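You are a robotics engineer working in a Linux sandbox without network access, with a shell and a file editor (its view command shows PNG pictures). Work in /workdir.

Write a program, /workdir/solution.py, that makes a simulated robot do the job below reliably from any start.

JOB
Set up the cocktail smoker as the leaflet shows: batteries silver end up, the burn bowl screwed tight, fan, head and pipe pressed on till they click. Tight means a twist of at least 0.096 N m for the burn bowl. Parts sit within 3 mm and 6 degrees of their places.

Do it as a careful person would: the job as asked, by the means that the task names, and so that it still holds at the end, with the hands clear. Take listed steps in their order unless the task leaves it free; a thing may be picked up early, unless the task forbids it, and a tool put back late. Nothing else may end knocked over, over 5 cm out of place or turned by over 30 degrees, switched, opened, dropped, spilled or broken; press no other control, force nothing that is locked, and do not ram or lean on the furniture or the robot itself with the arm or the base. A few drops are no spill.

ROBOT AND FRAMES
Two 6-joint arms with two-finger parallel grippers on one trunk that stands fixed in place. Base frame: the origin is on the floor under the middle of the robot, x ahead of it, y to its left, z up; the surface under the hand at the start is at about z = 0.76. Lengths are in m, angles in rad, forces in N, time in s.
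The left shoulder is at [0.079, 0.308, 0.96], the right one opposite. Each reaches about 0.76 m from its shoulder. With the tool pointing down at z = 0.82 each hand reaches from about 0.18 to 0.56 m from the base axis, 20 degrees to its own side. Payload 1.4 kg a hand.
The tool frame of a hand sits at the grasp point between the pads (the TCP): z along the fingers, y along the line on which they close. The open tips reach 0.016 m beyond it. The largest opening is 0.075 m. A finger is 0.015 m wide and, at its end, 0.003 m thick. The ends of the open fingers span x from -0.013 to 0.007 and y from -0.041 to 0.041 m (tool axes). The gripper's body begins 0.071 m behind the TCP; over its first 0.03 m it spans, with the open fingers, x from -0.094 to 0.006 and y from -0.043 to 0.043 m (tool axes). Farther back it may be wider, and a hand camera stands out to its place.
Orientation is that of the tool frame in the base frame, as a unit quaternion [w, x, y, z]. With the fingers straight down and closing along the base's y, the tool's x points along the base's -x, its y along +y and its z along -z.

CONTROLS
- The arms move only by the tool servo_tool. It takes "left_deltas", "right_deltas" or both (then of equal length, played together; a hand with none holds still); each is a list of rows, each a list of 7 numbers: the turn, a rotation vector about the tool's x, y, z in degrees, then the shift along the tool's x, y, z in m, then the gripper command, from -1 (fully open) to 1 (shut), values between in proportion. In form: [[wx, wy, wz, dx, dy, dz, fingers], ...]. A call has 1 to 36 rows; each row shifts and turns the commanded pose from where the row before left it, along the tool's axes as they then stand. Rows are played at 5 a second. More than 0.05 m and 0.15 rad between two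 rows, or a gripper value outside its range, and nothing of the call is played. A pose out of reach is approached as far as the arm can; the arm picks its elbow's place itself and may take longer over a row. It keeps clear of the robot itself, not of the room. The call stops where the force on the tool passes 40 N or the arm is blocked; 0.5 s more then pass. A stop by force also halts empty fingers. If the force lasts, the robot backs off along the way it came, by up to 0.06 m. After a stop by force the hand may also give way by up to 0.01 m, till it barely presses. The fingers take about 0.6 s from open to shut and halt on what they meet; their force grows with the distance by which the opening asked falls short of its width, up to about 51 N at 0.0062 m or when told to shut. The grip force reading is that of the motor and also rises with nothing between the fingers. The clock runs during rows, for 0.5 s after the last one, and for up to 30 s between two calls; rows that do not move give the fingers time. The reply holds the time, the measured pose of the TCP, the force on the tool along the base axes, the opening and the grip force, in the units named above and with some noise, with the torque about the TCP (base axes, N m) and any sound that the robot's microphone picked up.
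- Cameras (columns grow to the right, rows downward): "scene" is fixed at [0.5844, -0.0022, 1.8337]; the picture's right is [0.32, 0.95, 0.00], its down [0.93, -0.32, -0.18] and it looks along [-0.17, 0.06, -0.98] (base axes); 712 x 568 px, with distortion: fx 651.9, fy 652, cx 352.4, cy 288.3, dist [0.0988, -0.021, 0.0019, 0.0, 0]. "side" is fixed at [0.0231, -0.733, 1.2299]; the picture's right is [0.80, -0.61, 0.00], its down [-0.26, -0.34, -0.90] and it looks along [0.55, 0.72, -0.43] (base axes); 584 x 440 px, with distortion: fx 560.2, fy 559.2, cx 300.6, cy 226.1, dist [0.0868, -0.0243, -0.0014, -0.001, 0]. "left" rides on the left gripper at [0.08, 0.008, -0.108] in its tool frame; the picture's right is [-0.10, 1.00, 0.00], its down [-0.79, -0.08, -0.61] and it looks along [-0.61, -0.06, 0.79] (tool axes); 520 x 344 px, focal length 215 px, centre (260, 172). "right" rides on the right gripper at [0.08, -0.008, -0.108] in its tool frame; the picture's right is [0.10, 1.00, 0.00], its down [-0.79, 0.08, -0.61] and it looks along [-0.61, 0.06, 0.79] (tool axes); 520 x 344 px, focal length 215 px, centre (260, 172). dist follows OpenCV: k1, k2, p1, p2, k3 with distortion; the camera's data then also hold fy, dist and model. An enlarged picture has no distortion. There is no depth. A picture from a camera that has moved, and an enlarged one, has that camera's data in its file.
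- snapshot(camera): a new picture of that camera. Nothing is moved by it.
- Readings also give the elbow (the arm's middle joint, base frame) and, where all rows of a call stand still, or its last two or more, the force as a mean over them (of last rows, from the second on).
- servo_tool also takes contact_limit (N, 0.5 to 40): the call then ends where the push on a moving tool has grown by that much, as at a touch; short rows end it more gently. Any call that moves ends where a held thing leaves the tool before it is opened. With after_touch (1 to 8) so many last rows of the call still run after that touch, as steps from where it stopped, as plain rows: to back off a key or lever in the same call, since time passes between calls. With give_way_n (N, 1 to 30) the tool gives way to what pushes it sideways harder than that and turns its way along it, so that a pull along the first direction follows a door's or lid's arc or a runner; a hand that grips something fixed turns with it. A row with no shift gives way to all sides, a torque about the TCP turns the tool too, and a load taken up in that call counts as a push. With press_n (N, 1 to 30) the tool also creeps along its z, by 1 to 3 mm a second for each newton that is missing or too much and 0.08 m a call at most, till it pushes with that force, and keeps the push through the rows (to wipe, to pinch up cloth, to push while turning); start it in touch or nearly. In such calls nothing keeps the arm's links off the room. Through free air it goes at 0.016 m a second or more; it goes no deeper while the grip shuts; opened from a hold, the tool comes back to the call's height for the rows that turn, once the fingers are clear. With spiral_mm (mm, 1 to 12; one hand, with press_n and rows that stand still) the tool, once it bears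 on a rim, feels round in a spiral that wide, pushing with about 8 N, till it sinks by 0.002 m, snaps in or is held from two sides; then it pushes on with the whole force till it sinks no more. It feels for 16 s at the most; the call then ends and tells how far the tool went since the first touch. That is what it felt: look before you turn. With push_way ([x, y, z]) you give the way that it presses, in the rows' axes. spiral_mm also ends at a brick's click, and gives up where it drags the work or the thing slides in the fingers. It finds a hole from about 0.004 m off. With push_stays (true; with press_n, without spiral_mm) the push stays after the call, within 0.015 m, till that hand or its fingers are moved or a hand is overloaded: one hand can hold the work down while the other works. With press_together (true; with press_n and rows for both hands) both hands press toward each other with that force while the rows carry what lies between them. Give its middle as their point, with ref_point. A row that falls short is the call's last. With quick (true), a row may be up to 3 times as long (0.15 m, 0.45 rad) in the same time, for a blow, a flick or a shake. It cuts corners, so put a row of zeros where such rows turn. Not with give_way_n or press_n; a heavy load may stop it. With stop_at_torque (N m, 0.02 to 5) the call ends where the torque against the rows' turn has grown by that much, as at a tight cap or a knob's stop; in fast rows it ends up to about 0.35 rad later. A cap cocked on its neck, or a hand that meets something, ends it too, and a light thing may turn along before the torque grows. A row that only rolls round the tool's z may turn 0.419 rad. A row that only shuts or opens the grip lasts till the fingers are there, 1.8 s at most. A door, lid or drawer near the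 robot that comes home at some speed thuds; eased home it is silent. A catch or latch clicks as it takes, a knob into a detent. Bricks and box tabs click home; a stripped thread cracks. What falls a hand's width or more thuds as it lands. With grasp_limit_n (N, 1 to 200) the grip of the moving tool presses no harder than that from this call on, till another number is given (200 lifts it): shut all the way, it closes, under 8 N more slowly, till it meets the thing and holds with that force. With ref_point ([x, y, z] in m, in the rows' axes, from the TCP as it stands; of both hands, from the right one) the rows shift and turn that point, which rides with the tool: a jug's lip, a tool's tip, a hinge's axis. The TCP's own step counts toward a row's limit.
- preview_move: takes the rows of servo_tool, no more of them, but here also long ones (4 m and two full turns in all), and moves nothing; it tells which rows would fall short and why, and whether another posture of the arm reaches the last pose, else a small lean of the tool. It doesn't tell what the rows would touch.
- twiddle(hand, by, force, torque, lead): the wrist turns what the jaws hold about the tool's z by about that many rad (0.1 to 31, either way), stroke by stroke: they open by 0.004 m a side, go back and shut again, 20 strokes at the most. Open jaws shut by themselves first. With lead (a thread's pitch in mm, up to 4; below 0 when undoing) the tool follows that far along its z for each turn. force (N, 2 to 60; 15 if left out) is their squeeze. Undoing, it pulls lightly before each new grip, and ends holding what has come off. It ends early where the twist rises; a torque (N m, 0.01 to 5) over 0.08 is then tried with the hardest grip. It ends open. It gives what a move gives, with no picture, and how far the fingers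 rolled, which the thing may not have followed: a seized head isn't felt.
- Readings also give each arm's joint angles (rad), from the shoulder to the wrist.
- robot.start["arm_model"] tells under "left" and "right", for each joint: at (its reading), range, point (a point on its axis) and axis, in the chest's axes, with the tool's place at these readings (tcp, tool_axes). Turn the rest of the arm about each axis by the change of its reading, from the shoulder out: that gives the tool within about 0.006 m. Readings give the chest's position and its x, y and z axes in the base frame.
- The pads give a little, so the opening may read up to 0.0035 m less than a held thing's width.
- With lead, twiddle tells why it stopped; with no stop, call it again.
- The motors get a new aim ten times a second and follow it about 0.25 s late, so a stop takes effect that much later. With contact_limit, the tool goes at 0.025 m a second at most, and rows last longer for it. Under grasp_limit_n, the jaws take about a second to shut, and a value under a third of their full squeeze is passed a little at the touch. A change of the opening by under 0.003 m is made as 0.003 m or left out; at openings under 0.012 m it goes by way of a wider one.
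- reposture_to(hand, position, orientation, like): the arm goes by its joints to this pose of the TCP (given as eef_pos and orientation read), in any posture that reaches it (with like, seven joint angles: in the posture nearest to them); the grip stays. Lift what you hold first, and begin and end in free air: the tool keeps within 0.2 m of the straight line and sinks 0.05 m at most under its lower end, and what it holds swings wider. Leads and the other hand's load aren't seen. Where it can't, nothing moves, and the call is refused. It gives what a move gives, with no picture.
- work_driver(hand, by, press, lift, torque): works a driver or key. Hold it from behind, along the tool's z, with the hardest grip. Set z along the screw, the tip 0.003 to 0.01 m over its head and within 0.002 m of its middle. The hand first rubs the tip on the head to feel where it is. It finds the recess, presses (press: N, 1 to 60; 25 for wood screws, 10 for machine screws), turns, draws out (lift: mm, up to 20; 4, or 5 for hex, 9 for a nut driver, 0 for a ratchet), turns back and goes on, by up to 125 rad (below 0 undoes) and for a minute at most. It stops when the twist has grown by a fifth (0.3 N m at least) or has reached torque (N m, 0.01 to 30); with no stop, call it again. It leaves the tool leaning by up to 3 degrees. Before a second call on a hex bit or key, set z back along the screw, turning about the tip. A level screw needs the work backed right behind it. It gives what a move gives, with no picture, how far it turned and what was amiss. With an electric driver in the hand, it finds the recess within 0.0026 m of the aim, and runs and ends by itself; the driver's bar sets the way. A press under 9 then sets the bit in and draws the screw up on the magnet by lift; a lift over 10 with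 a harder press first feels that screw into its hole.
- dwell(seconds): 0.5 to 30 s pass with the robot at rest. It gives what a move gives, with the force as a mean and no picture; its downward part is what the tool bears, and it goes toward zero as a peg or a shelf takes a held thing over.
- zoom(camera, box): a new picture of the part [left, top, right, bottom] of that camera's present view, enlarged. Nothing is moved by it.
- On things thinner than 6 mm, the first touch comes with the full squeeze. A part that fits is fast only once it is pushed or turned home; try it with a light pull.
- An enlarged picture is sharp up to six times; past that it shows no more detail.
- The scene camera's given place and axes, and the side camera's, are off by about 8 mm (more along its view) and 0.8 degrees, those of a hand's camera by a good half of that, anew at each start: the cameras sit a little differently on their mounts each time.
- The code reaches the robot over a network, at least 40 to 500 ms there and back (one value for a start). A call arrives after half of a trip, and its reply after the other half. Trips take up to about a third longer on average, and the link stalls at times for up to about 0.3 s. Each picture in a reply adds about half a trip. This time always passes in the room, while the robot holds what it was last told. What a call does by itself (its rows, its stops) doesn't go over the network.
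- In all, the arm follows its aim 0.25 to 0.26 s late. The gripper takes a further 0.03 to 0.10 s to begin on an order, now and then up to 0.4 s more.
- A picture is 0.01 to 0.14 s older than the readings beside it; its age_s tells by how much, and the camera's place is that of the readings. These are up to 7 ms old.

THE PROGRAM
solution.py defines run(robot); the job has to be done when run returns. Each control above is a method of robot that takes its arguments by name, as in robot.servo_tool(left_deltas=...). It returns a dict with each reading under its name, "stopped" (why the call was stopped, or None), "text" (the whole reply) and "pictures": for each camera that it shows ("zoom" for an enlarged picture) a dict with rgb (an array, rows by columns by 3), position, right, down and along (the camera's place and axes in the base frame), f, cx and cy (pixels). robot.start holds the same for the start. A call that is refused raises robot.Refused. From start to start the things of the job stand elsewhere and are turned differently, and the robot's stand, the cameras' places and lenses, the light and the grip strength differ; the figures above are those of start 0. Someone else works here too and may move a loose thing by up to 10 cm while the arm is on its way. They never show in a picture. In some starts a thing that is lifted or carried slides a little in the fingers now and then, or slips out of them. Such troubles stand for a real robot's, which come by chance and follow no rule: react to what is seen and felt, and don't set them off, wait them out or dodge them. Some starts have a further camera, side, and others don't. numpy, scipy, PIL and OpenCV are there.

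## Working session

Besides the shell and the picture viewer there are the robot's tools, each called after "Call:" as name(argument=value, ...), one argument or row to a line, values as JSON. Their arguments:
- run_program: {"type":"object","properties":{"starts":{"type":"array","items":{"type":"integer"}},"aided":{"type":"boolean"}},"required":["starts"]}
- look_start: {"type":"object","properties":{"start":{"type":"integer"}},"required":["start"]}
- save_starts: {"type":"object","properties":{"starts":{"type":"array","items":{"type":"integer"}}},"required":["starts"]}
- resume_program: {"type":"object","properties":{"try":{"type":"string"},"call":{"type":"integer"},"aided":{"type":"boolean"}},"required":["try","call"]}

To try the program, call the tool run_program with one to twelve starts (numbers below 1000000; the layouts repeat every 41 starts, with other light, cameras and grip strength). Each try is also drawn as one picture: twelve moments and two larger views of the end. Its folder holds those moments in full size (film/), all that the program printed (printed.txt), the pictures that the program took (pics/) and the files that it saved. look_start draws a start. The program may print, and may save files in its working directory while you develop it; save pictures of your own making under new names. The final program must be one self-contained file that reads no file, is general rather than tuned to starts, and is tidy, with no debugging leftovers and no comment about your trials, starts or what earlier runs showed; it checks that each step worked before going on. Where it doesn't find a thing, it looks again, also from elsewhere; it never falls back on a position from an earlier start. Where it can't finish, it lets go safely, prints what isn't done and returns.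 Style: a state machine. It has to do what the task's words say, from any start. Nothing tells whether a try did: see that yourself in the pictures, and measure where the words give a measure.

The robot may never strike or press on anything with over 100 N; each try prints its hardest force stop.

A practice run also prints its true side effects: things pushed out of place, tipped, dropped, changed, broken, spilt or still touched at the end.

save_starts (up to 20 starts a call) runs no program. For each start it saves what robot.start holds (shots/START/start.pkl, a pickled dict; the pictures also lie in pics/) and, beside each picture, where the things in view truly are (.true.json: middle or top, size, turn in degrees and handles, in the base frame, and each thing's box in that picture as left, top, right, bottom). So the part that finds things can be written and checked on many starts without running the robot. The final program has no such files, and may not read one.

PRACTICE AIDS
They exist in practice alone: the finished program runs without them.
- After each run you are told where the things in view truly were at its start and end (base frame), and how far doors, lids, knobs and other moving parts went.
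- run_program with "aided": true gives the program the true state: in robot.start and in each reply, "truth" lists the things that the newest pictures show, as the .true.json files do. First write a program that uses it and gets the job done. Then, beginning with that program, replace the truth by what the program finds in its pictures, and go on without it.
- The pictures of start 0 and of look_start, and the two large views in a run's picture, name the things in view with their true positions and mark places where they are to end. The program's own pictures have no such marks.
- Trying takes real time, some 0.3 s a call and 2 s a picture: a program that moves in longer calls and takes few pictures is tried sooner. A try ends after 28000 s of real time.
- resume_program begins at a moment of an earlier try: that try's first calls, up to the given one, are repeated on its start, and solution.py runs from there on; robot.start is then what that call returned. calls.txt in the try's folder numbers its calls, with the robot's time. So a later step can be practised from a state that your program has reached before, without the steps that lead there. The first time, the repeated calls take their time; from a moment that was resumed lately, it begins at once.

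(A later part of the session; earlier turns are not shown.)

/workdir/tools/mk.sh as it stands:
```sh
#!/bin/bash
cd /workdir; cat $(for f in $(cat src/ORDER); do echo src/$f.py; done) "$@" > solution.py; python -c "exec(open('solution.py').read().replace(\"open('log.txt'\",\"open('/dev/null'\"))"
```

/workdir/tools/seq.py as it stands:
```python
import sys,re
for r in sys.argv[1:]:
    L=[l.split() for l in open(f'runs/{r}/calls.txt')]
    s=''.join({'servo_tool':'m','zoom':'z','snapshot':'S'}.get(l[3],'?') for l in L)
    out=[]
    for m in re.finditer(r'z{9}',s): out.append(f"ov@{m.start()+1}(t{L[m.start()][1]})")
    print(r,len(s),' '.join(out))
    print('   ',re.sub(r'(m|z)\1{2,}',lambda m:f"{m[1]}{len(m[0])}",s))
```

View /workdir/runs/057_start30/film.png

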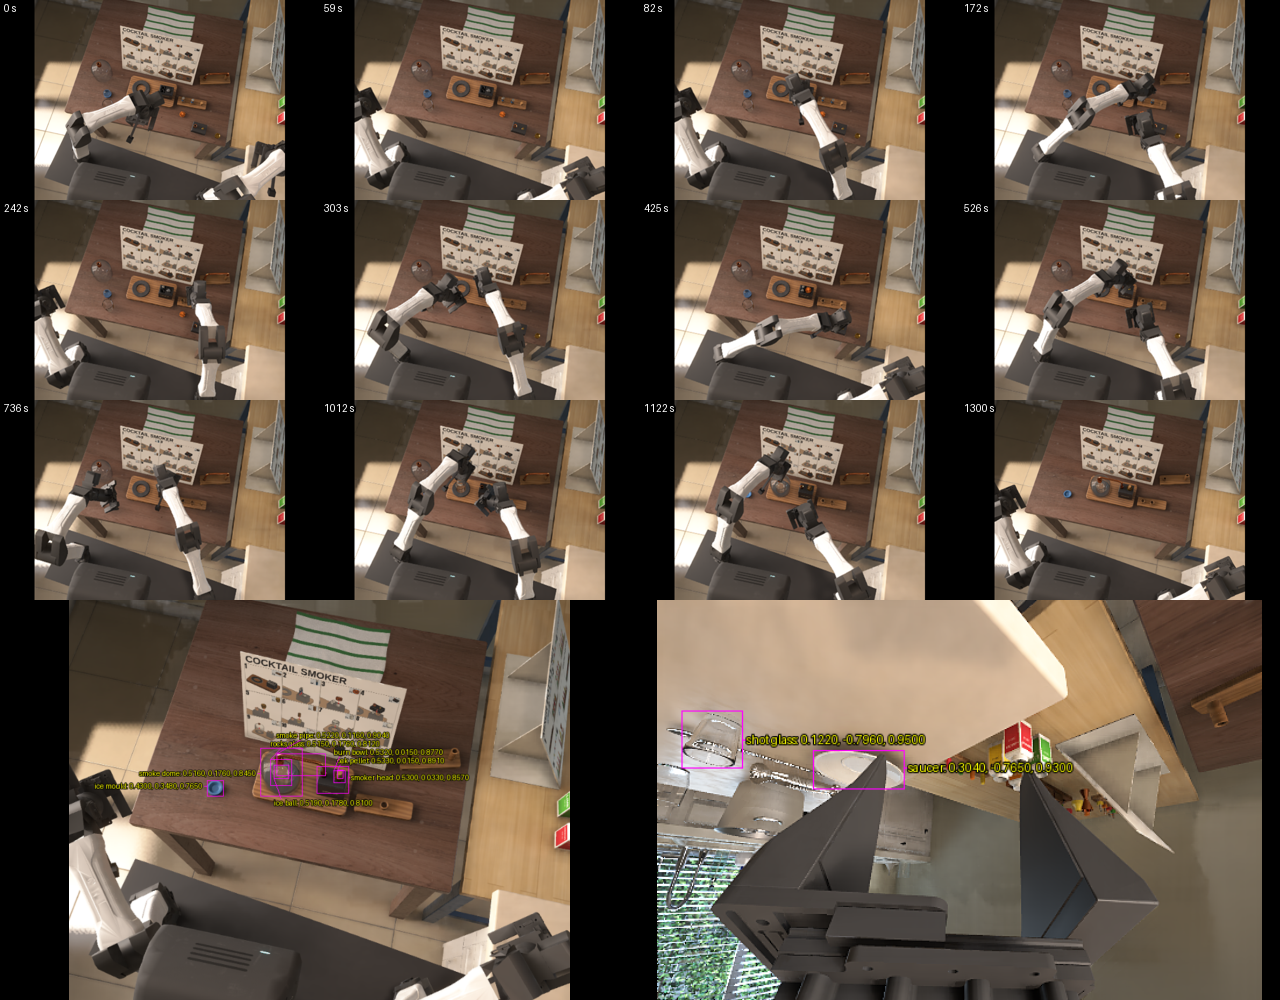

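```bash
cd /workdir && python tools/seq.py 057_start30 057_start33 057_start31 057_start34; ls runs/057_start30/pics | wc -l; ls runs/057_start30/pics | tail -8; ls runs/057_start33/film; cat exp/dev.py; cat tools/ck.sh; cat tools/mont.py
```

```text
057_start30 763 ov@3(t7.2) ov@64(t91.4) ov@75(t113.2)
    mmz9mSz3mSz3mSz3mSz3mSz3mmSz3mSz3mSz3mSz3mSz3mz10mz9mzmzm8Sz3Sz3mmSz4m3Sz4m9Sz3Sz3mmzmzm8SzzSz4m6zSz3m5zSz3mzSz3m13Sz3Sz3mmzmzm7Sz3Sz3m3Sz4mSz4m10Sz3Sz3mmzzmzm7Sz3Sz3m6Sz4m5Sz4mmSz4mSz3Sz3m11SzzSzzSz3m13Sz3Sz3mzmzm9SzzSz4m3zSz3mzSz3mmSz3Sz3m59Sz3Sz3mzmzm8SzzSz4m6zSz3m4zSz3m7Sz3Sz3mzmzm7Sz3Sz3m6Sz4m3Sz4m4Sz3Sz3mzmzm6Sz3Sz3m4Sz4m4Sz4m5Sz3Sz3mzmzm7Sz3Sz3m6Sz4m5Sz4m4Sz3Sz3mzzmzm9zmzm8Sz3Sz3m4Sz4mSz4m3Sz3Sz3mSz4m14Sz3Sz3mm
057_start33 705 ov@3(t7.3) ov@64(t82.3) ov@75(t101.9) ov@85(t136.2) ov@477(t778.1) ov@487(t785.7)
    mmz9mSz3mSz3mSz3mSz3mSz3mmSz3mSz3mSz3mSz3mSz3mz10mz9mz9mzmzm7SzzSz4m6zSz3m10Sz3Sz3mzmzm6SzzSz4m3zSz3m4zSz3m9Sz3Sz3mmzmzm8SzzSz4mmzSz3m12Sz3Sz3mzzmzm10SzzSz4m3zSz3m4zSz3mSz3Sz3m10Sz3Sz3mzmzm8SzzSz4m3zSz3mzSz3mmSz3Sz3m55Sz3Sz3mzmzm8SzzSz4m6zSz3m7Sz3Sz3mzmzm11z9mz9mzzmzm9Sz3Sz3m5Sz4mSz4m4Sz3Sz3mzmzm8Sz3Sz3m4Sz4m5Sz3Sz3mzmzm7Sz3Sz3m6Sz4m3Sz4m4Sz3Sz3mzzmzm10zmzm11Sz3Sz3m3Sz4m13Sz3Sz3mm
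057_start31 703 ov@3(t7.7) ov@64(t92.7) ov@75(t114.1) ov@199(t310.5) ov@209(t317.9)
    mmz9mSz3mSz3mSz3mSz3mSz3mmSz3mSz3mSz3mSz3mSz3mz10mz9mzmzm9SzzSz4m3zSz3mzSz3m9Sz3Sz3mzmzm6SzzSz4m6zSz3mzSz3mmzSz3m9Sz3Sz3mzmmz9mz9mzmzm7SzzSz4m4zSz3m5zSz3m11Sz3Sz3mzzmzm6SzzSz4m5zSz3m3zSz3mSz3Sz3m9Sz3Sz3mzmzm6SzzSz4m4zSz3m3zSz3mmSz3Sz3m56Sz3Sz3mzmzm7SzzSz4m4zSz3m4zSz3m7Sz3Sz3mzmzm8Sz3Sz3m4Sz4m4Sz3Sz3mzmzm8Sz3Sz3m6Sz4mmSz4m5Sz3Sz3mzmzm6Sz3Sz3m6Sz4mmSz4m4Sz3Sz3mzzmzm9zmzm9Sz3Sz3m4Sz4m12Sz3Sz3mm
057_start34 767 ov@3(t7.0) ov@64(t78.6) ov@75(t96.2) ov@361(t502.8) ov@371(t514.7)
    mmz9mSz3mSz3mSz3mSz3mSz3mmSz3mSz3mSz3mSz3mSz3mz10mz9mzmzm10SzzSz4m4zSz3mzSz3m9Sz3Sz3mzmzm6SzzSz4m5zSz3m4zSz3m9Sz3Sz3mzmzm6SzzSz4m4zSz3mmzSz3m7Sz3Sz3mzzmzm7SzzSz4m6zSz3m5zSz3m5zSz7m5zSz3m13Sz3Sz3m12Sz3Sz3mzmzm10z9mz9mzzmzm9zmzm9Sz3Sz3m5Sz4mmSz3Sz3m79Sz3Sz3mzmzm8SzzSz4m4zSz3m7Sz3Sz3mzmzm11Sz3Sz3m3Sz4mSz4m4Sz3Sz3mzmzm7Sz3Sz3m4Sz4m5Sz3Sz3mzmzm8Sz3Sz3m6Sz4m4Sz3Sz3mzzmzm8zmzm12Sz3Sz3m5Sz4m14Sz3Sz3mm
810
810_right.json
810_right.png
811_zoom.json
811_zoom.png
812_zoom.json
812_zoom.png
813_zoom.json
813_zoom.png
00_0s.png
01_49s.png
02_102s.png
03_160s.png
04_203s.png
05_259s.png
06_366s.png
07_464s.png
08_574s.png
09_712s.png
10_987s.png
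11_1136s.png


import pickle, time, traceback
np.set_printoptions(precision=2, suppress=True, linewidth=200)
LOG = open('log.txt', 'w')
def say(*a,**k):
    print(*a, file=LOG, flush=True,**k)
NAMES={'oak pellet':'pellet','rocks glass':'glass','ice ball':'ice','smoke dome':'dome','fan wheel':'fan','smoker head':'head','burn bowl':'bowl','smoke pipe':'pipe','ice mould':'mould','smoker board':'board'}
def true_poses(truth):
    out={};nb=0
    for t in truth or []:
        n=NAMES.get(t['name'])
        if t['name']=='battery': n=('first battery','second battery')[nb];nb+=1
        if n is None or 'centre' not in t: continue
        out[n]=pose(rz(np.radians(t['yaw'])),[*t['centre'][:2],t['foot_top_z'][0]])
    return out
def fmt(x): return '[%.1f %.1f %.1f deg | %.1f %.1f %.1f mm]'%(*np.degrees(x[:3]),*(x[3:]*1e3))
def spy(cls,name,after):
    f=getattr(cls,name)
    def g(*a,**k):
        r=f(*a,**k);after(r,*a,**k);return r
    setattr(cls,name,g)
spy(Sight,'fit_board',lambda r,s,arm,reach:(r.support<.6 or VERBOSE or reach>.1) and say('  board',arm.hand,reach,'%.2f'%r.support,r.count,fmt(untwist(inv(s.room.places['board'])@r.pose)),'sd',np.sqrt(np.diag(r.cov)[3:])*1e3))
spy(Sight,'fit_fingers',lambda r,s,arm,v:say('  fingers',arm.hand,'%.2f'%r.support,r.count,fmt(untwist(arm.given_mount@r.pose)),'sd',fmt(np.sqrt(np.diag(r.cov)))))
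class Views:
    f=open('views.pkl' if LOG.name!='/dev/null' else LOG.name,'wb')
    def append(s,e): pickle.dump([e],s.f);s.f.flush()
VIEWS=Views()
def keep(tag,views,**k):
    VIEWS.append(dict(tag=tag,views=[dict(rgb=np.uint8(v.rgb.clip(0,255)),f=v.f,cx=v.centre[0]+.5,cy=v.centre[1]+.5,camera=v.camera.copy(),blockers=[(next((n for n,x in SHAPES.items() if x is s),None) or round(2*s.bulk[0][:,1].min()),T) for s,T in v.blockers]) for v in views],**k))
def save():
    import resource;say('peak MB',resource.getrusage(resource.RUSAGE_SELF).ru_maxrss>>10,'cpu',time.process_time())
VERBOSE=0
J=None
def on_locate(r,s,views,name,T,*a):
    T=T[0]
    keep(name+' '+STATE,views,fits=[(name,r.pose)])
    say('  locate',name,'%.2f'%r.support,r.count,'moved',fmt(untwist(inv(T)@r.pose)),*(('goal',fmt(untwist(inv(J.goal)@r.pose))) if STATE not in('approach','hand_over') else ()),len(views))
spy(Sight,'locate',on_locate)
def on_play(r,a,aims,**k):
    R=a.link.readings
    known=('stops so far','t:','left_','right_','left joints allow','right joints allow','chest','truth')
    extra=[l for l in R['text'].splitlines() if not l.startswith(known)]
    if extra or not r: say('   !!',a.hand,R['stopped'],extra)
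    if J and J.todo and J.part.base in J.places:
        print(a.link.robot.calls,STATE,a.hand,len(aims),'part',fmt(untwist(inv(J.goal)@a.tool@a.hold)) if a.load else '','lag',((np.array(aims[-1])+a.offsets-a.joints)*1e3).round(),'way',a.way.astype(int),'sag',(a.sag*1e3).round(),'F',a.read('force'),'M',a.read('moment'),'w %.1f'%a.width,file=TRACE,flush=True)
    if STATE in LOUD and J and a is J.arm:
        P=inv(J.goal)@a.tool@a.hold
        say('    play',fmt(untwist(P)),'F',np.array(R.get(a.hand+'_mean force',a.read('force'))),'M',a.read('moment'),'w %.1f'%a.width)
LOUD=('insert','press','screw');TRACE=open('log.txt'.replace('log','trace'),'w') if LOG.name!='/dev/null' else LOG
spy(Arm,'play',on_play)
spy(Arm,'settle',lambda r,a,T,point=np.zeros(3),within=0:say('  settle',r,(apply(a.tool,point)-apply(T,point))*1e3))
spy(Arm,'grip',lambda r,a,*x:say('  grip',x,'%.1f'%a.width,a.read('grip_force')))
def ht(T): return '-' if T is None else '(%.0f %.0f)'%(np.degrees(np.arctan2(T[1,2],T[0,2])),np.degrees(np.arccos(-T[2,2])))
def on_plan(p,*a): say('  plan',p.arm and (p.arm.hand,'%.1f'%p.cost,ht(p.pick),ht(p.put)),p.taker and ('relay',p.grip[:3,3]*1e3,ht(p.meeting@p.grip)))
spy(Planner,'best',on_plan)
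spy(Sight,'spot',lambda r,s,view,shape,search:say('  spot',search[:4],'%.2f'%r.support,r.count,r.pose[:3,3]*1e3,'%.0f'%np.degrees(yaw_of(r.pose))))
spy(Sight,'overview',lambda r,s,eye,n:(setattr(r,'blockers',list(s.room.bodies().values())),keep('overview '+eye.name,[r],fits=[],places=dict(s.room.places))))
spy(Sight,'register',lambda r,s,v:say('  register',r,fmt(untwist(inv(s.scene.mount)@v.camera))))
spy(Job,'set_board',lambda r,j,B:say('  set board',B[:3,3]*1e3,'%.1f'%np.degrees(yaw_of(B))))
def only(j):
    if ONLY:
        keepers=[n for n in PARTS if n in ONLY or n not in j.untouched]
        for n in list(PARTS):
            if n not in keepers: del PARTS[n]
        j.todo=[n for n in ONLY]
spy(Job,'calibrate',lambda r,j:only(j))
STATE=''
def wrap_state(n):
    f=getattr(Job,n)
    def g(j):
        global STATE,J
        STATE,J=n,j
        if n in CKPT: checkpoint(j,n)
        if time.time()-T0>5000 and n=='find': raise RuntimeError('too long')
        if n!='choose': say('==',n,j.todo[:1],'t',j.link.readings['t'],'real %.0f'%(time.time()-T0),'call',j.link.robot.calls)
        return f(j)
    setattr(Job,n,g)
for st in State:
    if hasattr(Job,st.name.lower()): wrap_state(st.name.lower())
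T0=time.time()
_run=run
CKPT=('approach','press','carry','hand_over','find','poke','lost','finish','check','put_down')
RESUME=None;ONLY=None
class Proxy:
    def __init__(s,robot): s.robot,s.start,s.calls,s.Refused=robot,robot.start,0,robot.Refused
    def __getattr__(s,n):
        def f(**k):
            s.calls+=1
            return getattr(s.robot,n)(**k)
        return f
def plain(x,j):
    if isinstance(x,Counter): return ('@cnt',{k.name:v for k,v in x.items()})
    if isinstance(x,Arm): return ('@arm',x.hand)
    if isinstance(x,tuple) and hasattr(x,'_fields'): return ('@nt',type(x).__name__,[plain(v,j) for v in x])
    return x
def unplain(x,j):
    if isinstance(x,tuple) and len(x) and isinstance(x[0],str):
        if x[0]=='@cnt': return Counter({State[k]:v for k,v in x[1].items()})
        if x[0]=='@arm': return j.arms[x[1]]
        if x[0]=='@nt': return globals()[x[1]](*[unplain(v,j) for v in x[2]])
    return x
def checkpoint(j,n):
    start={k:v for k,v in j.link.robot.start.items() if k!='pictures'}
    start['pictures']={c:{k:(v.shape if k=='rgb' else v) for k,v in p.items()} for c,p in j.link.robot.start['pictures'].items()}
    pickle.dump(dict(state=n,heard=j.link.heard,calls=j.link.robot.calls,start=start,readings={k:v for k,v in j.link.readings.items() if k!='pictures'},
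      arms={h:{k:v for k,v in a.__dict__.items() if k!='link'} for h,a in j.arms.items()},places=j.places,scene=j.sight.scene.mount,
      job={k:plain(v,j) for k,v in j.__dict__.items() if k not in('link','arms','room','sight','places')}),open('ck_%d.pkl'%j.link.robot.calls,'wb'))
def resumed(robot):
    import base64,zlib
    c=pickle.loads(zlib.decompress(base64.b64decode(RESUME)))
    for p in c['start']['pictures'].values(): p['rgb']=np.zeros(p['rgb'],np.uint8)
    robot.start,robot.calls=c['start'],c['calls']
    j=Job(robot);j.link.readings=c['readings']
    for h,a in j.arms.items(): a.__dict__.update(c['arms'][h])
    j.places.update(c['places']);j.sight.scene.mount=c['scene']
    if 'head' not in c['job']['todo'] and 'head' not in c['job']['untouched']: j.sight.landmark=LANDMARKS['head' if 'dome' in c['job']['todo'] else 'dome']
    for a in j.arms.values(): a.bare=getattr(a,'bare',a.sag);a.aimed=c['arms'][a.hand].get('aimed',ik(a.hand,a.command))
    j.__dict__.update({k:unplain(v,j) for k,v in c['job'].items() if k!='clicked'});j.link.heard=c.get('heard','')
    Sight.unchanged=lambda *a:False
    return j,State[c['state'].upper()]
def main(robot):
    if RESUME:
        j,state=resumed(robot)
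        only(j)
        for n in list(PARTS):
            if n not in j.todo and n in j.untouched: del PARTS[n]
        j.visits[state]-=1;j.run(state)
    else:
        j=Job(robot)
        j.run()
def run(robot):
    try: main(Proxy(robot))
    except Exception: say(traceback.format_exc());raise
    finally:
        save()
        if J and 'board' in J.places: say('end',*(n+fmt(untwist(inv(J.places['board'])@T)) for n,T in J.places.items() if n in PARTS and n not in J.todo),'board',J.places.get('board',np.eye(4))[:3,3]*1e3,sep='\n  ')
#!/bin/bash
# tools/ck.sh RUN CALL [extra files]: dev build that resumes from a checkpoint
cd /workdir; r=$1; c=$2; shift 2
python -c "
import base64,zlib
print('RESUME=%r'%base64.b64encode(zlib.compress(open('runs/$r/ck_$c.pkl','rb').read())).decode())" > tmp/ck.py
tools/mk.sh exp/dev.py tmp/ck.py "$@"
import sys
from PIL import Image, ImageDraw
def mont(files,out,cols=2,w=None,label=True):
    ims=[Image.open(f).convert('RGB') if isinstance(f,str) else Image.fromarray(f) for f in files]
    if w: ims=[i.resize((w,int(i.height*w/i.width)),Image.LANCZOS) for i in ims]
    W=max(i.width for i in ims);H=max(i.height for i in ims)
    rows=(len(ims)+cols-1)//cols
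    M=Image.new('RGB',(W*cols,H*rows))
    for k,i in enumerate(ims):
        M.paste(i,((k%cols)*W,(k//cols)*H))
        if label and isinstance(files[k],str):
            ImageDraw.Draw(M).text(((k%cols)*W+3,(k//cols)*H+3),'/'.join(files[k].split('/')[-3::2]),fill=(255,255,0))
    M.save(out)
if __name__=='__main__':
    mont(sys.argv[4:],sys.argv[1],int(sys.argv[2]),int(sys.argv[3]) or None)
```

View /workdir/runs/057_start33/film.png

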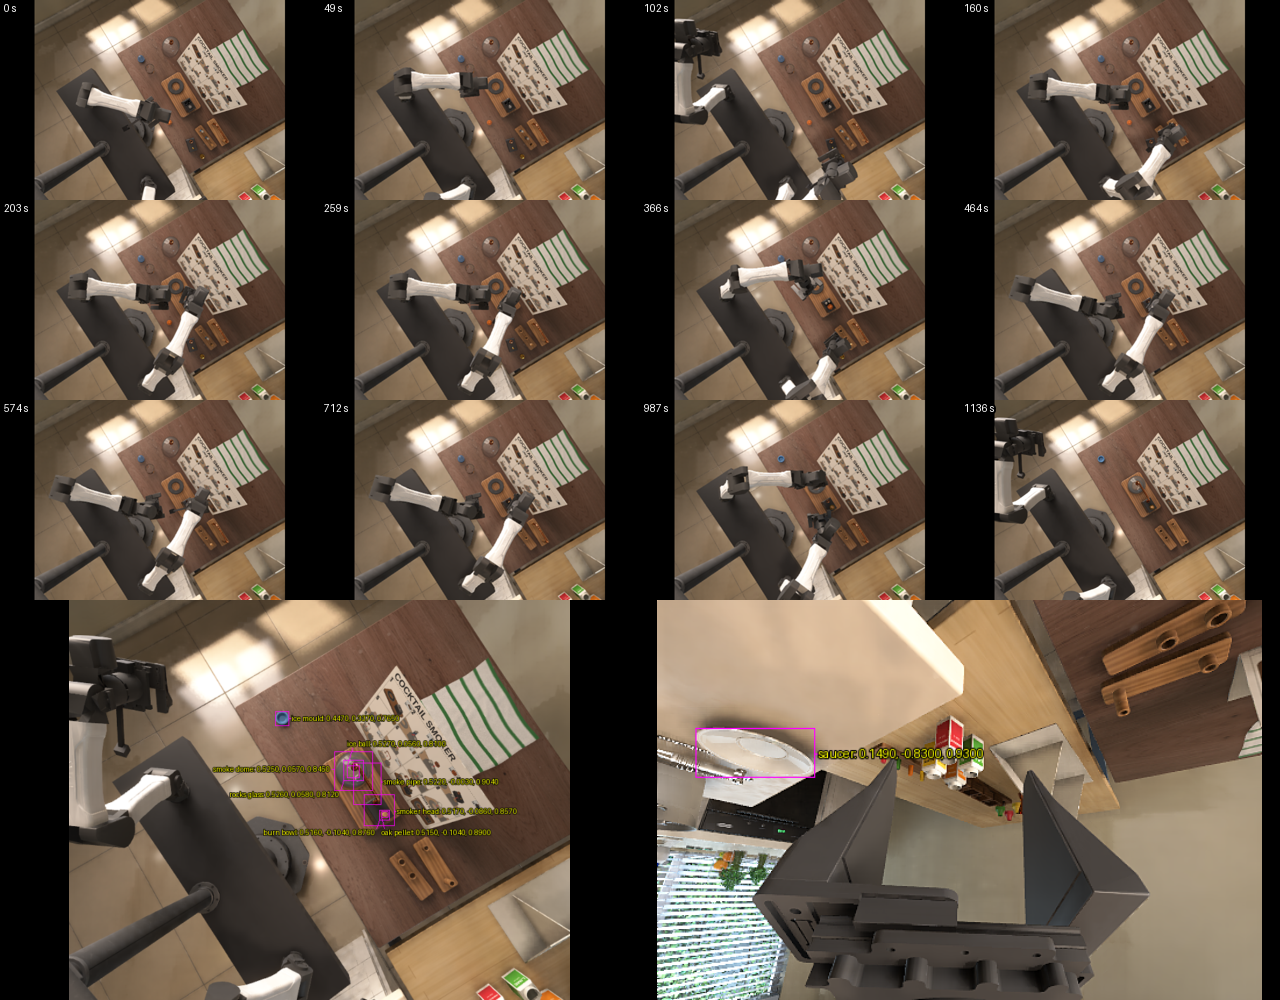

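```bash
cd /workdir && python - <<'E'
import re
for r in ('057_start30','057_start33','057_start35'):
    L=[l.split() for l in open(f'runs/{r}/calls.txt')]
    t=[0]+[float(l[1]) for l in L]
    s=''.join({'servo_tool':'m','zoom':'z','snapshot':'S'}.get(l[3],'?') for l in L)
    print('==',r)
    for m in re.finditer(r'm{4,30}(?=SzzzSzzz)',s):
        if s[m.start()-3:m.start()]=='zmz': continue
        print(m.start()+1,'t',t[m.start()],[round(t[k+1]-t[k],1) for k in range(m.start(),m.end())])
E
grep -h -i "force" runs/0[45]*/log.txt | grep '!!' | cut -c1-220 | sort | uniq -c | sort -rn | head -12
```

```text
== 057_start30
119 t 198.7 [3.0, 2.6, 2.0, 1.9, 1.6, 1.5, 1.4, 1.9, 2.0]
184 t 300.1 [3.0, 2.3, 2.0, 1.9, 2.0, 1.9, 2.0, 1.9, 2.3, 1.6, 1.4, 1.7, 1.8]
239 t 386.6 [3.1, 1.6, 1.9, 2.0, 1.9, 1.9, 1.5, 1.3, 2.1, 1.6]
336 t 527.2 [2.3, 1.9, 2.9, 2.5, 1.9, 1.9, 2.0, 1.9, 2.0, 2.3, 1.5, 2.2, 1.7]
431 t 727.5 [2.3, 6.6, 1.9, 3.7, 2.4, 6.9, 2.4, 3.7, 2.4, 7.3, 1.6, 3.7, 2.3, 4.8, 1.5, 2.5, 2.2, 2.4, 1.6, 1.9, 3.0, 2.0, 2.9, 1.6, 2.0, 1.9, 1.3, 1.3, 2.1, 1.6]
509 t 885.8 [3.0, 1.7, 2.0, 1.3, 1.4, 2.2, 1.5]
562 t 968.9 [3.1, 1.4, 2.5, 1.6]
610 t 1039.2 [2.3, 1.4, 1.7, 2.6, 1.7]
663 t 1123.6 [3.4, 1.5, 2.1, 1.7]
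740 t 1258.0 [3.3, 1.7, 1.9, 1.9, 2.0, 1.9, 2.0, 1.9, 2.0, 2.4, 1.6, 1.3, 2.2, 1.8]
== 057_start33
124 t 184.4 [3.1, 2.4, 1.9, 1.8, 1.8, 1.7, 1.4, 1.2, 2.1, 1.6]
177 t 253.4 [2.9, 2.2, 1.9, 1.8, 1.4, 1.5, 1.2, 1.8, 1.7]
222 t 318.1 [2.9, 1.4, 1.9, 1.8, 1.9, 1.8, 1.9, 2.0, 1.4, 1.3, 2.0, 1.4]
291 t 411.3 [2.2, 1.9, 1.8, 1.9, 1.1, 2.0, 1.5, 1.2, 2.0, 1.7]
378 t 588.6 [1.5, 4.0, 2.5, 8.2, 2.1, 4.0, 2.2, 8.3, 1.4, 4.1, 2.2, 3.0, 1.4, 1.4, 2.9, 2.8, 2.0, 2.4, 1.5, 1.6, 1.9, 1.1, 1.5, 1.4, 2.9, 1.9, 1.1, 1.3, 2.0, 1.7]
447 t 721.5 [2.9, 1.6, 1.9, 1.2, 1.7, 2.1, 1.6]
534 t 854.8 [3.0, 1.2, 2.2, 1.5]
575 t 912.2 [2.5, 1.2, 1.9, 2.2, 1.6]
626 t 984.1 [3.0, 1.2, 1.8, 1.5]
683 t 1099.1 [3.0, 1.6, 1.9, 1.8, 1.8, 1.9, 1.8, 1.9, 2.2, 1.4, 1.2, 1.9, 1.6]
== 057_start35
132 t 186.8 [3.0, 2.6, 1.8, 1.7, 1.5, 1.4, 1.2, 1.8, 1.6]
186 t 256.8 [3.0, 2.4, 1.7, 1.8, 1.4, 1.4, 1.2, 2.1, 1.5]
236 t 316.6 [3.1, 1.6, 1.8, 1.8, 1.4, 1.3, 1.2, 1.8, 1.4]
290 t 386.0 [3.0, 1.8, 1.8, 1.7, 1.8, 1.8, 1.4, 1.2, 2.0, 1.5]
372 t 551.0 [7.0, 1.4, 4.0, 2.1, 6.2, 1.4, 4.0, 2.2, 7.4, 1.4, 4.0, 2.4, 2.2, 1.2, 1.8, 2.0, 1.5, 1.4, 1.4, 2.7, 2.0, 1.7, 1.4, 1.3, 2.8, 2.0, 1.2, 1.2, 2.0, 1.3]
454 t 683.3 [2.0, 1.8, 1.2, 1.2, 1.7, 1.6]
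489 t 731.6 [2.4, 2.8, 2.8, 2.8, 2.7, 2.9]
509 t 753.2 [2.9, 1.2, 2.2, 1.4]
554 t 804.2 [2.2, 1.1, 1.8, 2.2, 1.6]
612 t 877.5 [3.2, 1.2, 2.2, 1.6]
683 t 996.1 [3.1, 1.6, 1.6, 1.7, 1.8, 1.8, 1.8, 1.8, 1.7, 2.2, 1.4, 1.2, 2.0, 1.6]
      1    !! right stopped in row 4 (right hand): the force on the tool passed its limit at 42 N (the readings are from after the stop); the commanded pose is now the measured one ['stopped in row 4 (right hand): the force on t
```

```bash
cd /workdir && f=""; for s in 30 31 32 33 34 35 36 37 38 39; do a=$(ls runs/057_start$s/pics/*_zoom.png | sort -V | tail -1); b=$(ls runs/057_start$s/pics/*_zoom.png | sort -V | tail -4 | head -1); f="$f $a $b"; done; python tools/mont.py tmp/end057.png 4 480 $f
```

```text
(no output)
```

View /workdir/tmp/end057.png

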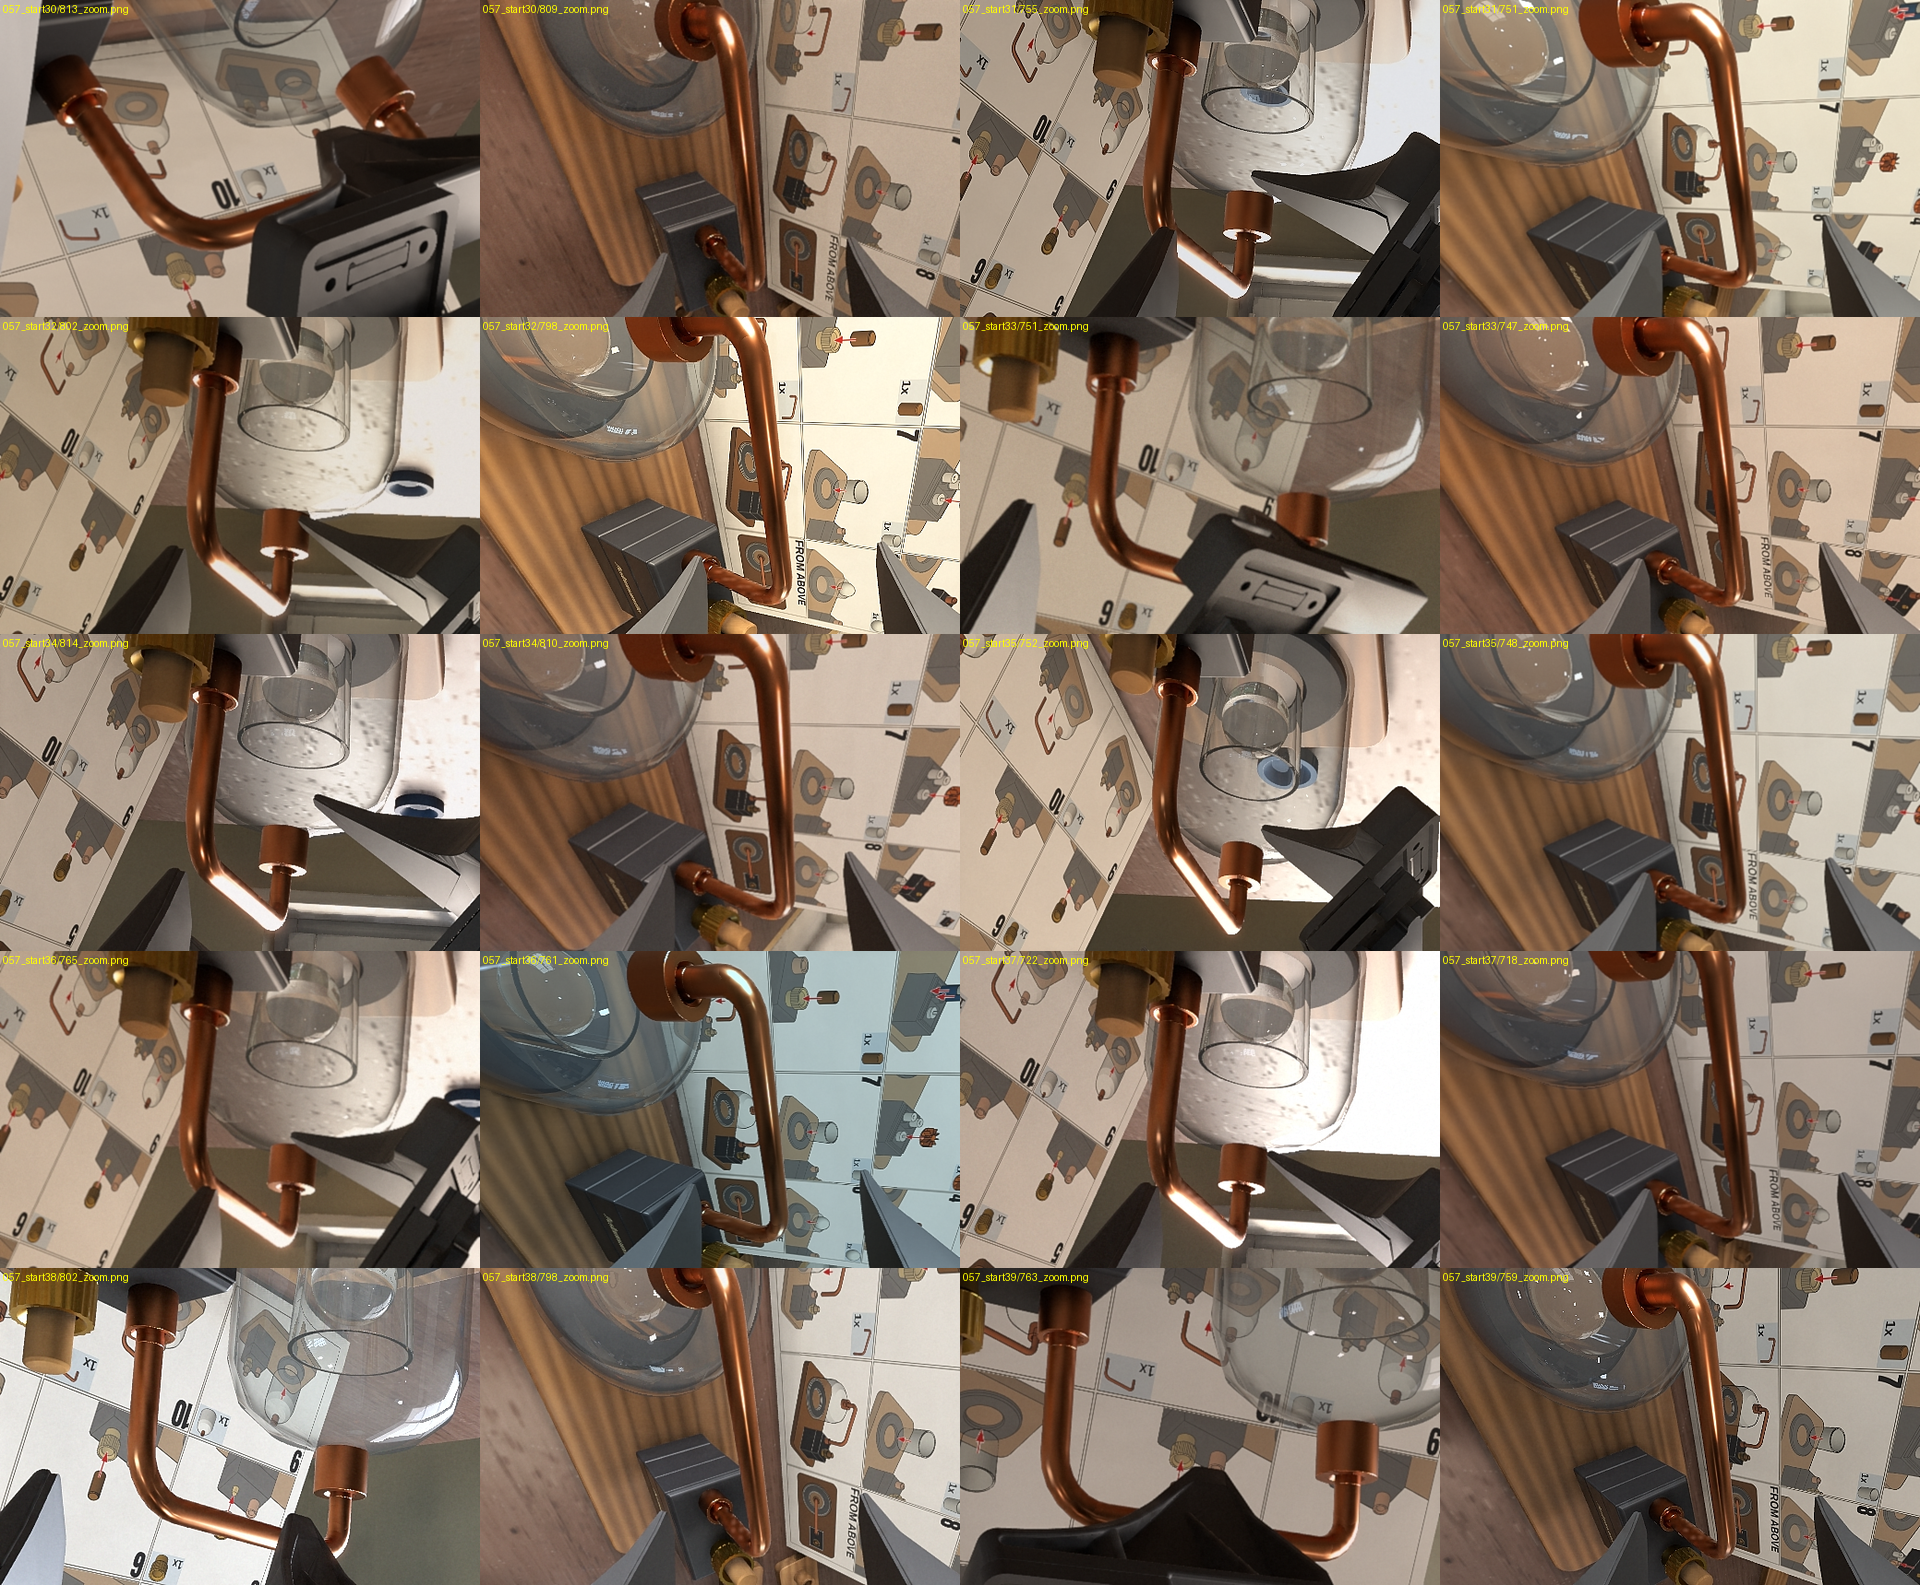

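```bash
cd /workdir && python - <<'E'
for r,a,b in (('057_start30',305,350),('057_start33',286,302)):
    L=[l.split() for l in open(f'runs/{r}/calls.txt')]
    print(r,[(k+1,L[k][3][:2],round(float(L[k][1])-float(L[k-1][1]),1)) for k in range(a,b)])
E
grep -l "passed its limit" runs/0*/log.txt | tail; grep -h -B6 -A8 "passed its limit" $(grep -l "passed its limit" runs/0[45]*/log.txt) | cut -c1-420; sed -n 1382,1424p solution.py
```

```text
057_start30 [(306, 'se', 3.3), (307, 'sn', 0.2), (308, 'zo', 0.5), (309, 'zo', 0.3), (310, 'zo', 0.4), (311, 'sn', 0.4), (312, 'zo', 0.5), (313, 'zo', 0.4), (314, 'zo', 0.4), (315, 'se', 2.4), (316, 'se', 1.9), (317, 'se', 1.9), (318, 'se', 2.0), (319, 'se', 2.0), (320, 'se', 2.0), (321, 'se', 2.3), (322, 'se', 1.5), (323, 'se', 1.3), (324, 'se', 2.0), (325, 'se', 1.7), (326, 'sn', 0.3), (327, 'zo', 0.4), (328, 'zo', 0.4), (329, 'sn', 0.4), (330, 'zo', 0.5), (331, 'zo', 0.4), (332, 'sn', 0.3), (333, 'zo', 0.5), (334, 'zo', 0.4), (335, 'zo', 0.4), (336, 'se', 2.3), (337, 'se', 1.9), (338, 'se', 2.9), (339, 'se', 2.5), (340, 'se', 1.9), (341, 'se', 1.9), (342, 'se', 2.0), (343, 'se', 1.9), (344, 'se', 2.0), (345, 'se', 2.3), (346, 'se', 1.5), (347, 'se', 2.2), (348, 'se', 1.7), (349, 'sn', 0.2), (350, 'zo', 0.4)]
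057_start33 [(287, 'sn', 0.2), (288, 'zo', 0.3), (289, 'zo', 0.2), (290, 'zo', 0.3), (291, 'se', 2.2), (292, 'se', 1.9), (293, 'se', 1.8), (294, 'se', 1.9), (295, 'se', 1.1), (296, 'se', 2.0), (297, 'se', 1.5), (298, 'se', 1.2), (299, 'se', 2.0), (300, 'se', 1.7), (301, 'sn', 0.1), (302, 'zo', 0.4)]
runs/005_start0/log.txt
runs/015_start2/log.txt
runs/039_start51/log.txt
runs/052_start131/log.txt
    play [-0.3 -0.0 50.5 deg | 0.3 -1.1 23.2 mm] F [0.94 0.82 1.27] M [0.0, 0.02, 0.03] w 12.6
    play [-0.0 0.0 50.5 deg | -0.3 0.0 5.7 mm] F [-0.7  0.1  3.8] M [-0.03, 0.06, -0.02] w 12.8
== press ['second battery'] t 324.5 real 790 call 187
    play [-0.2 -0.1 50.6 deg | 0.1 -0.6 4.0 mm] F [-1.18 -0.27  8.04] M [-0.01, -0.03, -0.02] w 12.8
    play [-0.3 -0.2 50.7 deg | 0.8 -1.1 2.9 mm] F [-2.8  -1.31 10.  ] M [-0.05, -0.11, -0.06] w 12.8
    play [-0.3 -0.1 50.7 deg | 1.1 -1.6 1.3 mm] F [-2.97 -1.58 13.66] M [-0.04, -0.18, -0.06] w 12.8
   !! right stopped in row 4 (right hand): the force on the tool passed its limit at 42 N (the readings are from after the stop); the commanded pose is now the measured one ['stopped in row 4 (right hand): the force on the tool passed its limit at 42 N (the readings are from after the stop); the commanded pose is now the measured one']
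    play [0.1 -0.2 50.7 deg | -0.6 -0.7 -1.5 mm] F [-0.3 -0.7  1.8] M [0.05, -0.03, -0.02] w 12.8
    play [-0.4 0.0 50.7 deg | 0.6 -0.5 -1.9 mm] F [-3.7 -2.1 -0.3] M [0.02, -0.05, -0.03] w 13.0
    play [-0.5 0.1 50.8 deg | -0.4 -0.9 2.1 mm] F [ 1.3  0.1 -0.7] M [-0.04, 0.01, -0.02] w 13.0
== release ['second battery'] t 336.3 real 823 call 193
  grip (22.2, 200) 22.0 0.0
== check ['second battery'] t 340.0 real 830 call 195
  grip (75.0,) 75.1 0.0
  locate second battery 0.69 92 moved [0.3 -0.0 -0.0 deg | 0.6 -0.0 -0.3 mm] goal [0.3 -0.0 -0.0 deg | 0.6 -0.0 -0.3 mm] 2

        It may lean off that pose by about slack degrees. If it rests on something, it is about as high as guessed.
        A single view is searched at several depths.
        """
        shape, cov, fits = SHAPES[name], spread((slack, slack, 5), 4), []
        for T in guesses:
            middle, poses = apply(T, shape.middle), [T @ pose(rz(a)) for a in np.radians(TURNS.get(name, [0]))]
            if rests and not upright(T):
                poses += [turned(T, rz(a), middle) for a in (-0.12, -0.06, 0.06, 0.12)]
            rays = [way * unit(views[0].eye - middle) for way in (1, -1) if len(views) == 1]
            poses += [moved(S, 0.8 * reach * ray * [1, 1, not rests]) for S, ray in product(poses, rays)]
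            starts = [S for view in views
                      for S in sweep(view, shape, poses, reach, 0.8 * MM, 2 + len(rays), copy if rests else None)]
            fit = best_fit([refine(views, shape, S, cov, 0.002, rounds=4) for S in (T, *starts)])
            starts = [moved(fit.pose, 0.005 * ray) for ray in rays]
            fits.append(best_fit([fit] + [refine(views, shape, S, cov, 0.002, rounds=4) for S in starts]))
        most = max(fit.count for fit in fits) or 1
        return max(fits, key=lambda fit: fit.support * np.cbrt(fit.count / most) + 0.04 * (fit is fits[0]))

    def board_for(self, arm):
        """Where this hand's camera has the board, or None if it sees too little of it."""
        known = self.boards.get(arm)
        if known is None or max(gap(known[0], arm.camera)) > 0.0005:
            fits = (self.fit_board(arm, reach) for reach in (0.012, 0.11))
            sound = (fit.pose for fit in fits if fit.support > 0.5 and np.sqrt(np.diag(fit.cov)[3:]).max() < MM)
            self.boards[arm] = arm.camera, next(sound, None)
        return self.boards[arm][1]

    def views_of(self, name, T, reach):
        """Close views of a thing near the pose T on the board, each camera put right by what it sees of the board."""
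        views = []
        for arm in self.room.arms.values():
            if self.board_for(arm) is not None:
                change = self.room.places["board"] @ inv(self.board_for(arm))
                views.append(self.look(arm, apply(inv(change) @ T, SHAPES[name].points), reach))
                views[-1].camera = change @ arm.camera
        return views

    def fit_fingers(self, arm, views):
        """Finds the camera's mount from views of the fingers, taken at the present opening."""
        shape, prior = finger_shape(arm.width), inv(arm.given_mount)
        for view in views:
            view.camera, view.blockers = np.eye(4), []
```

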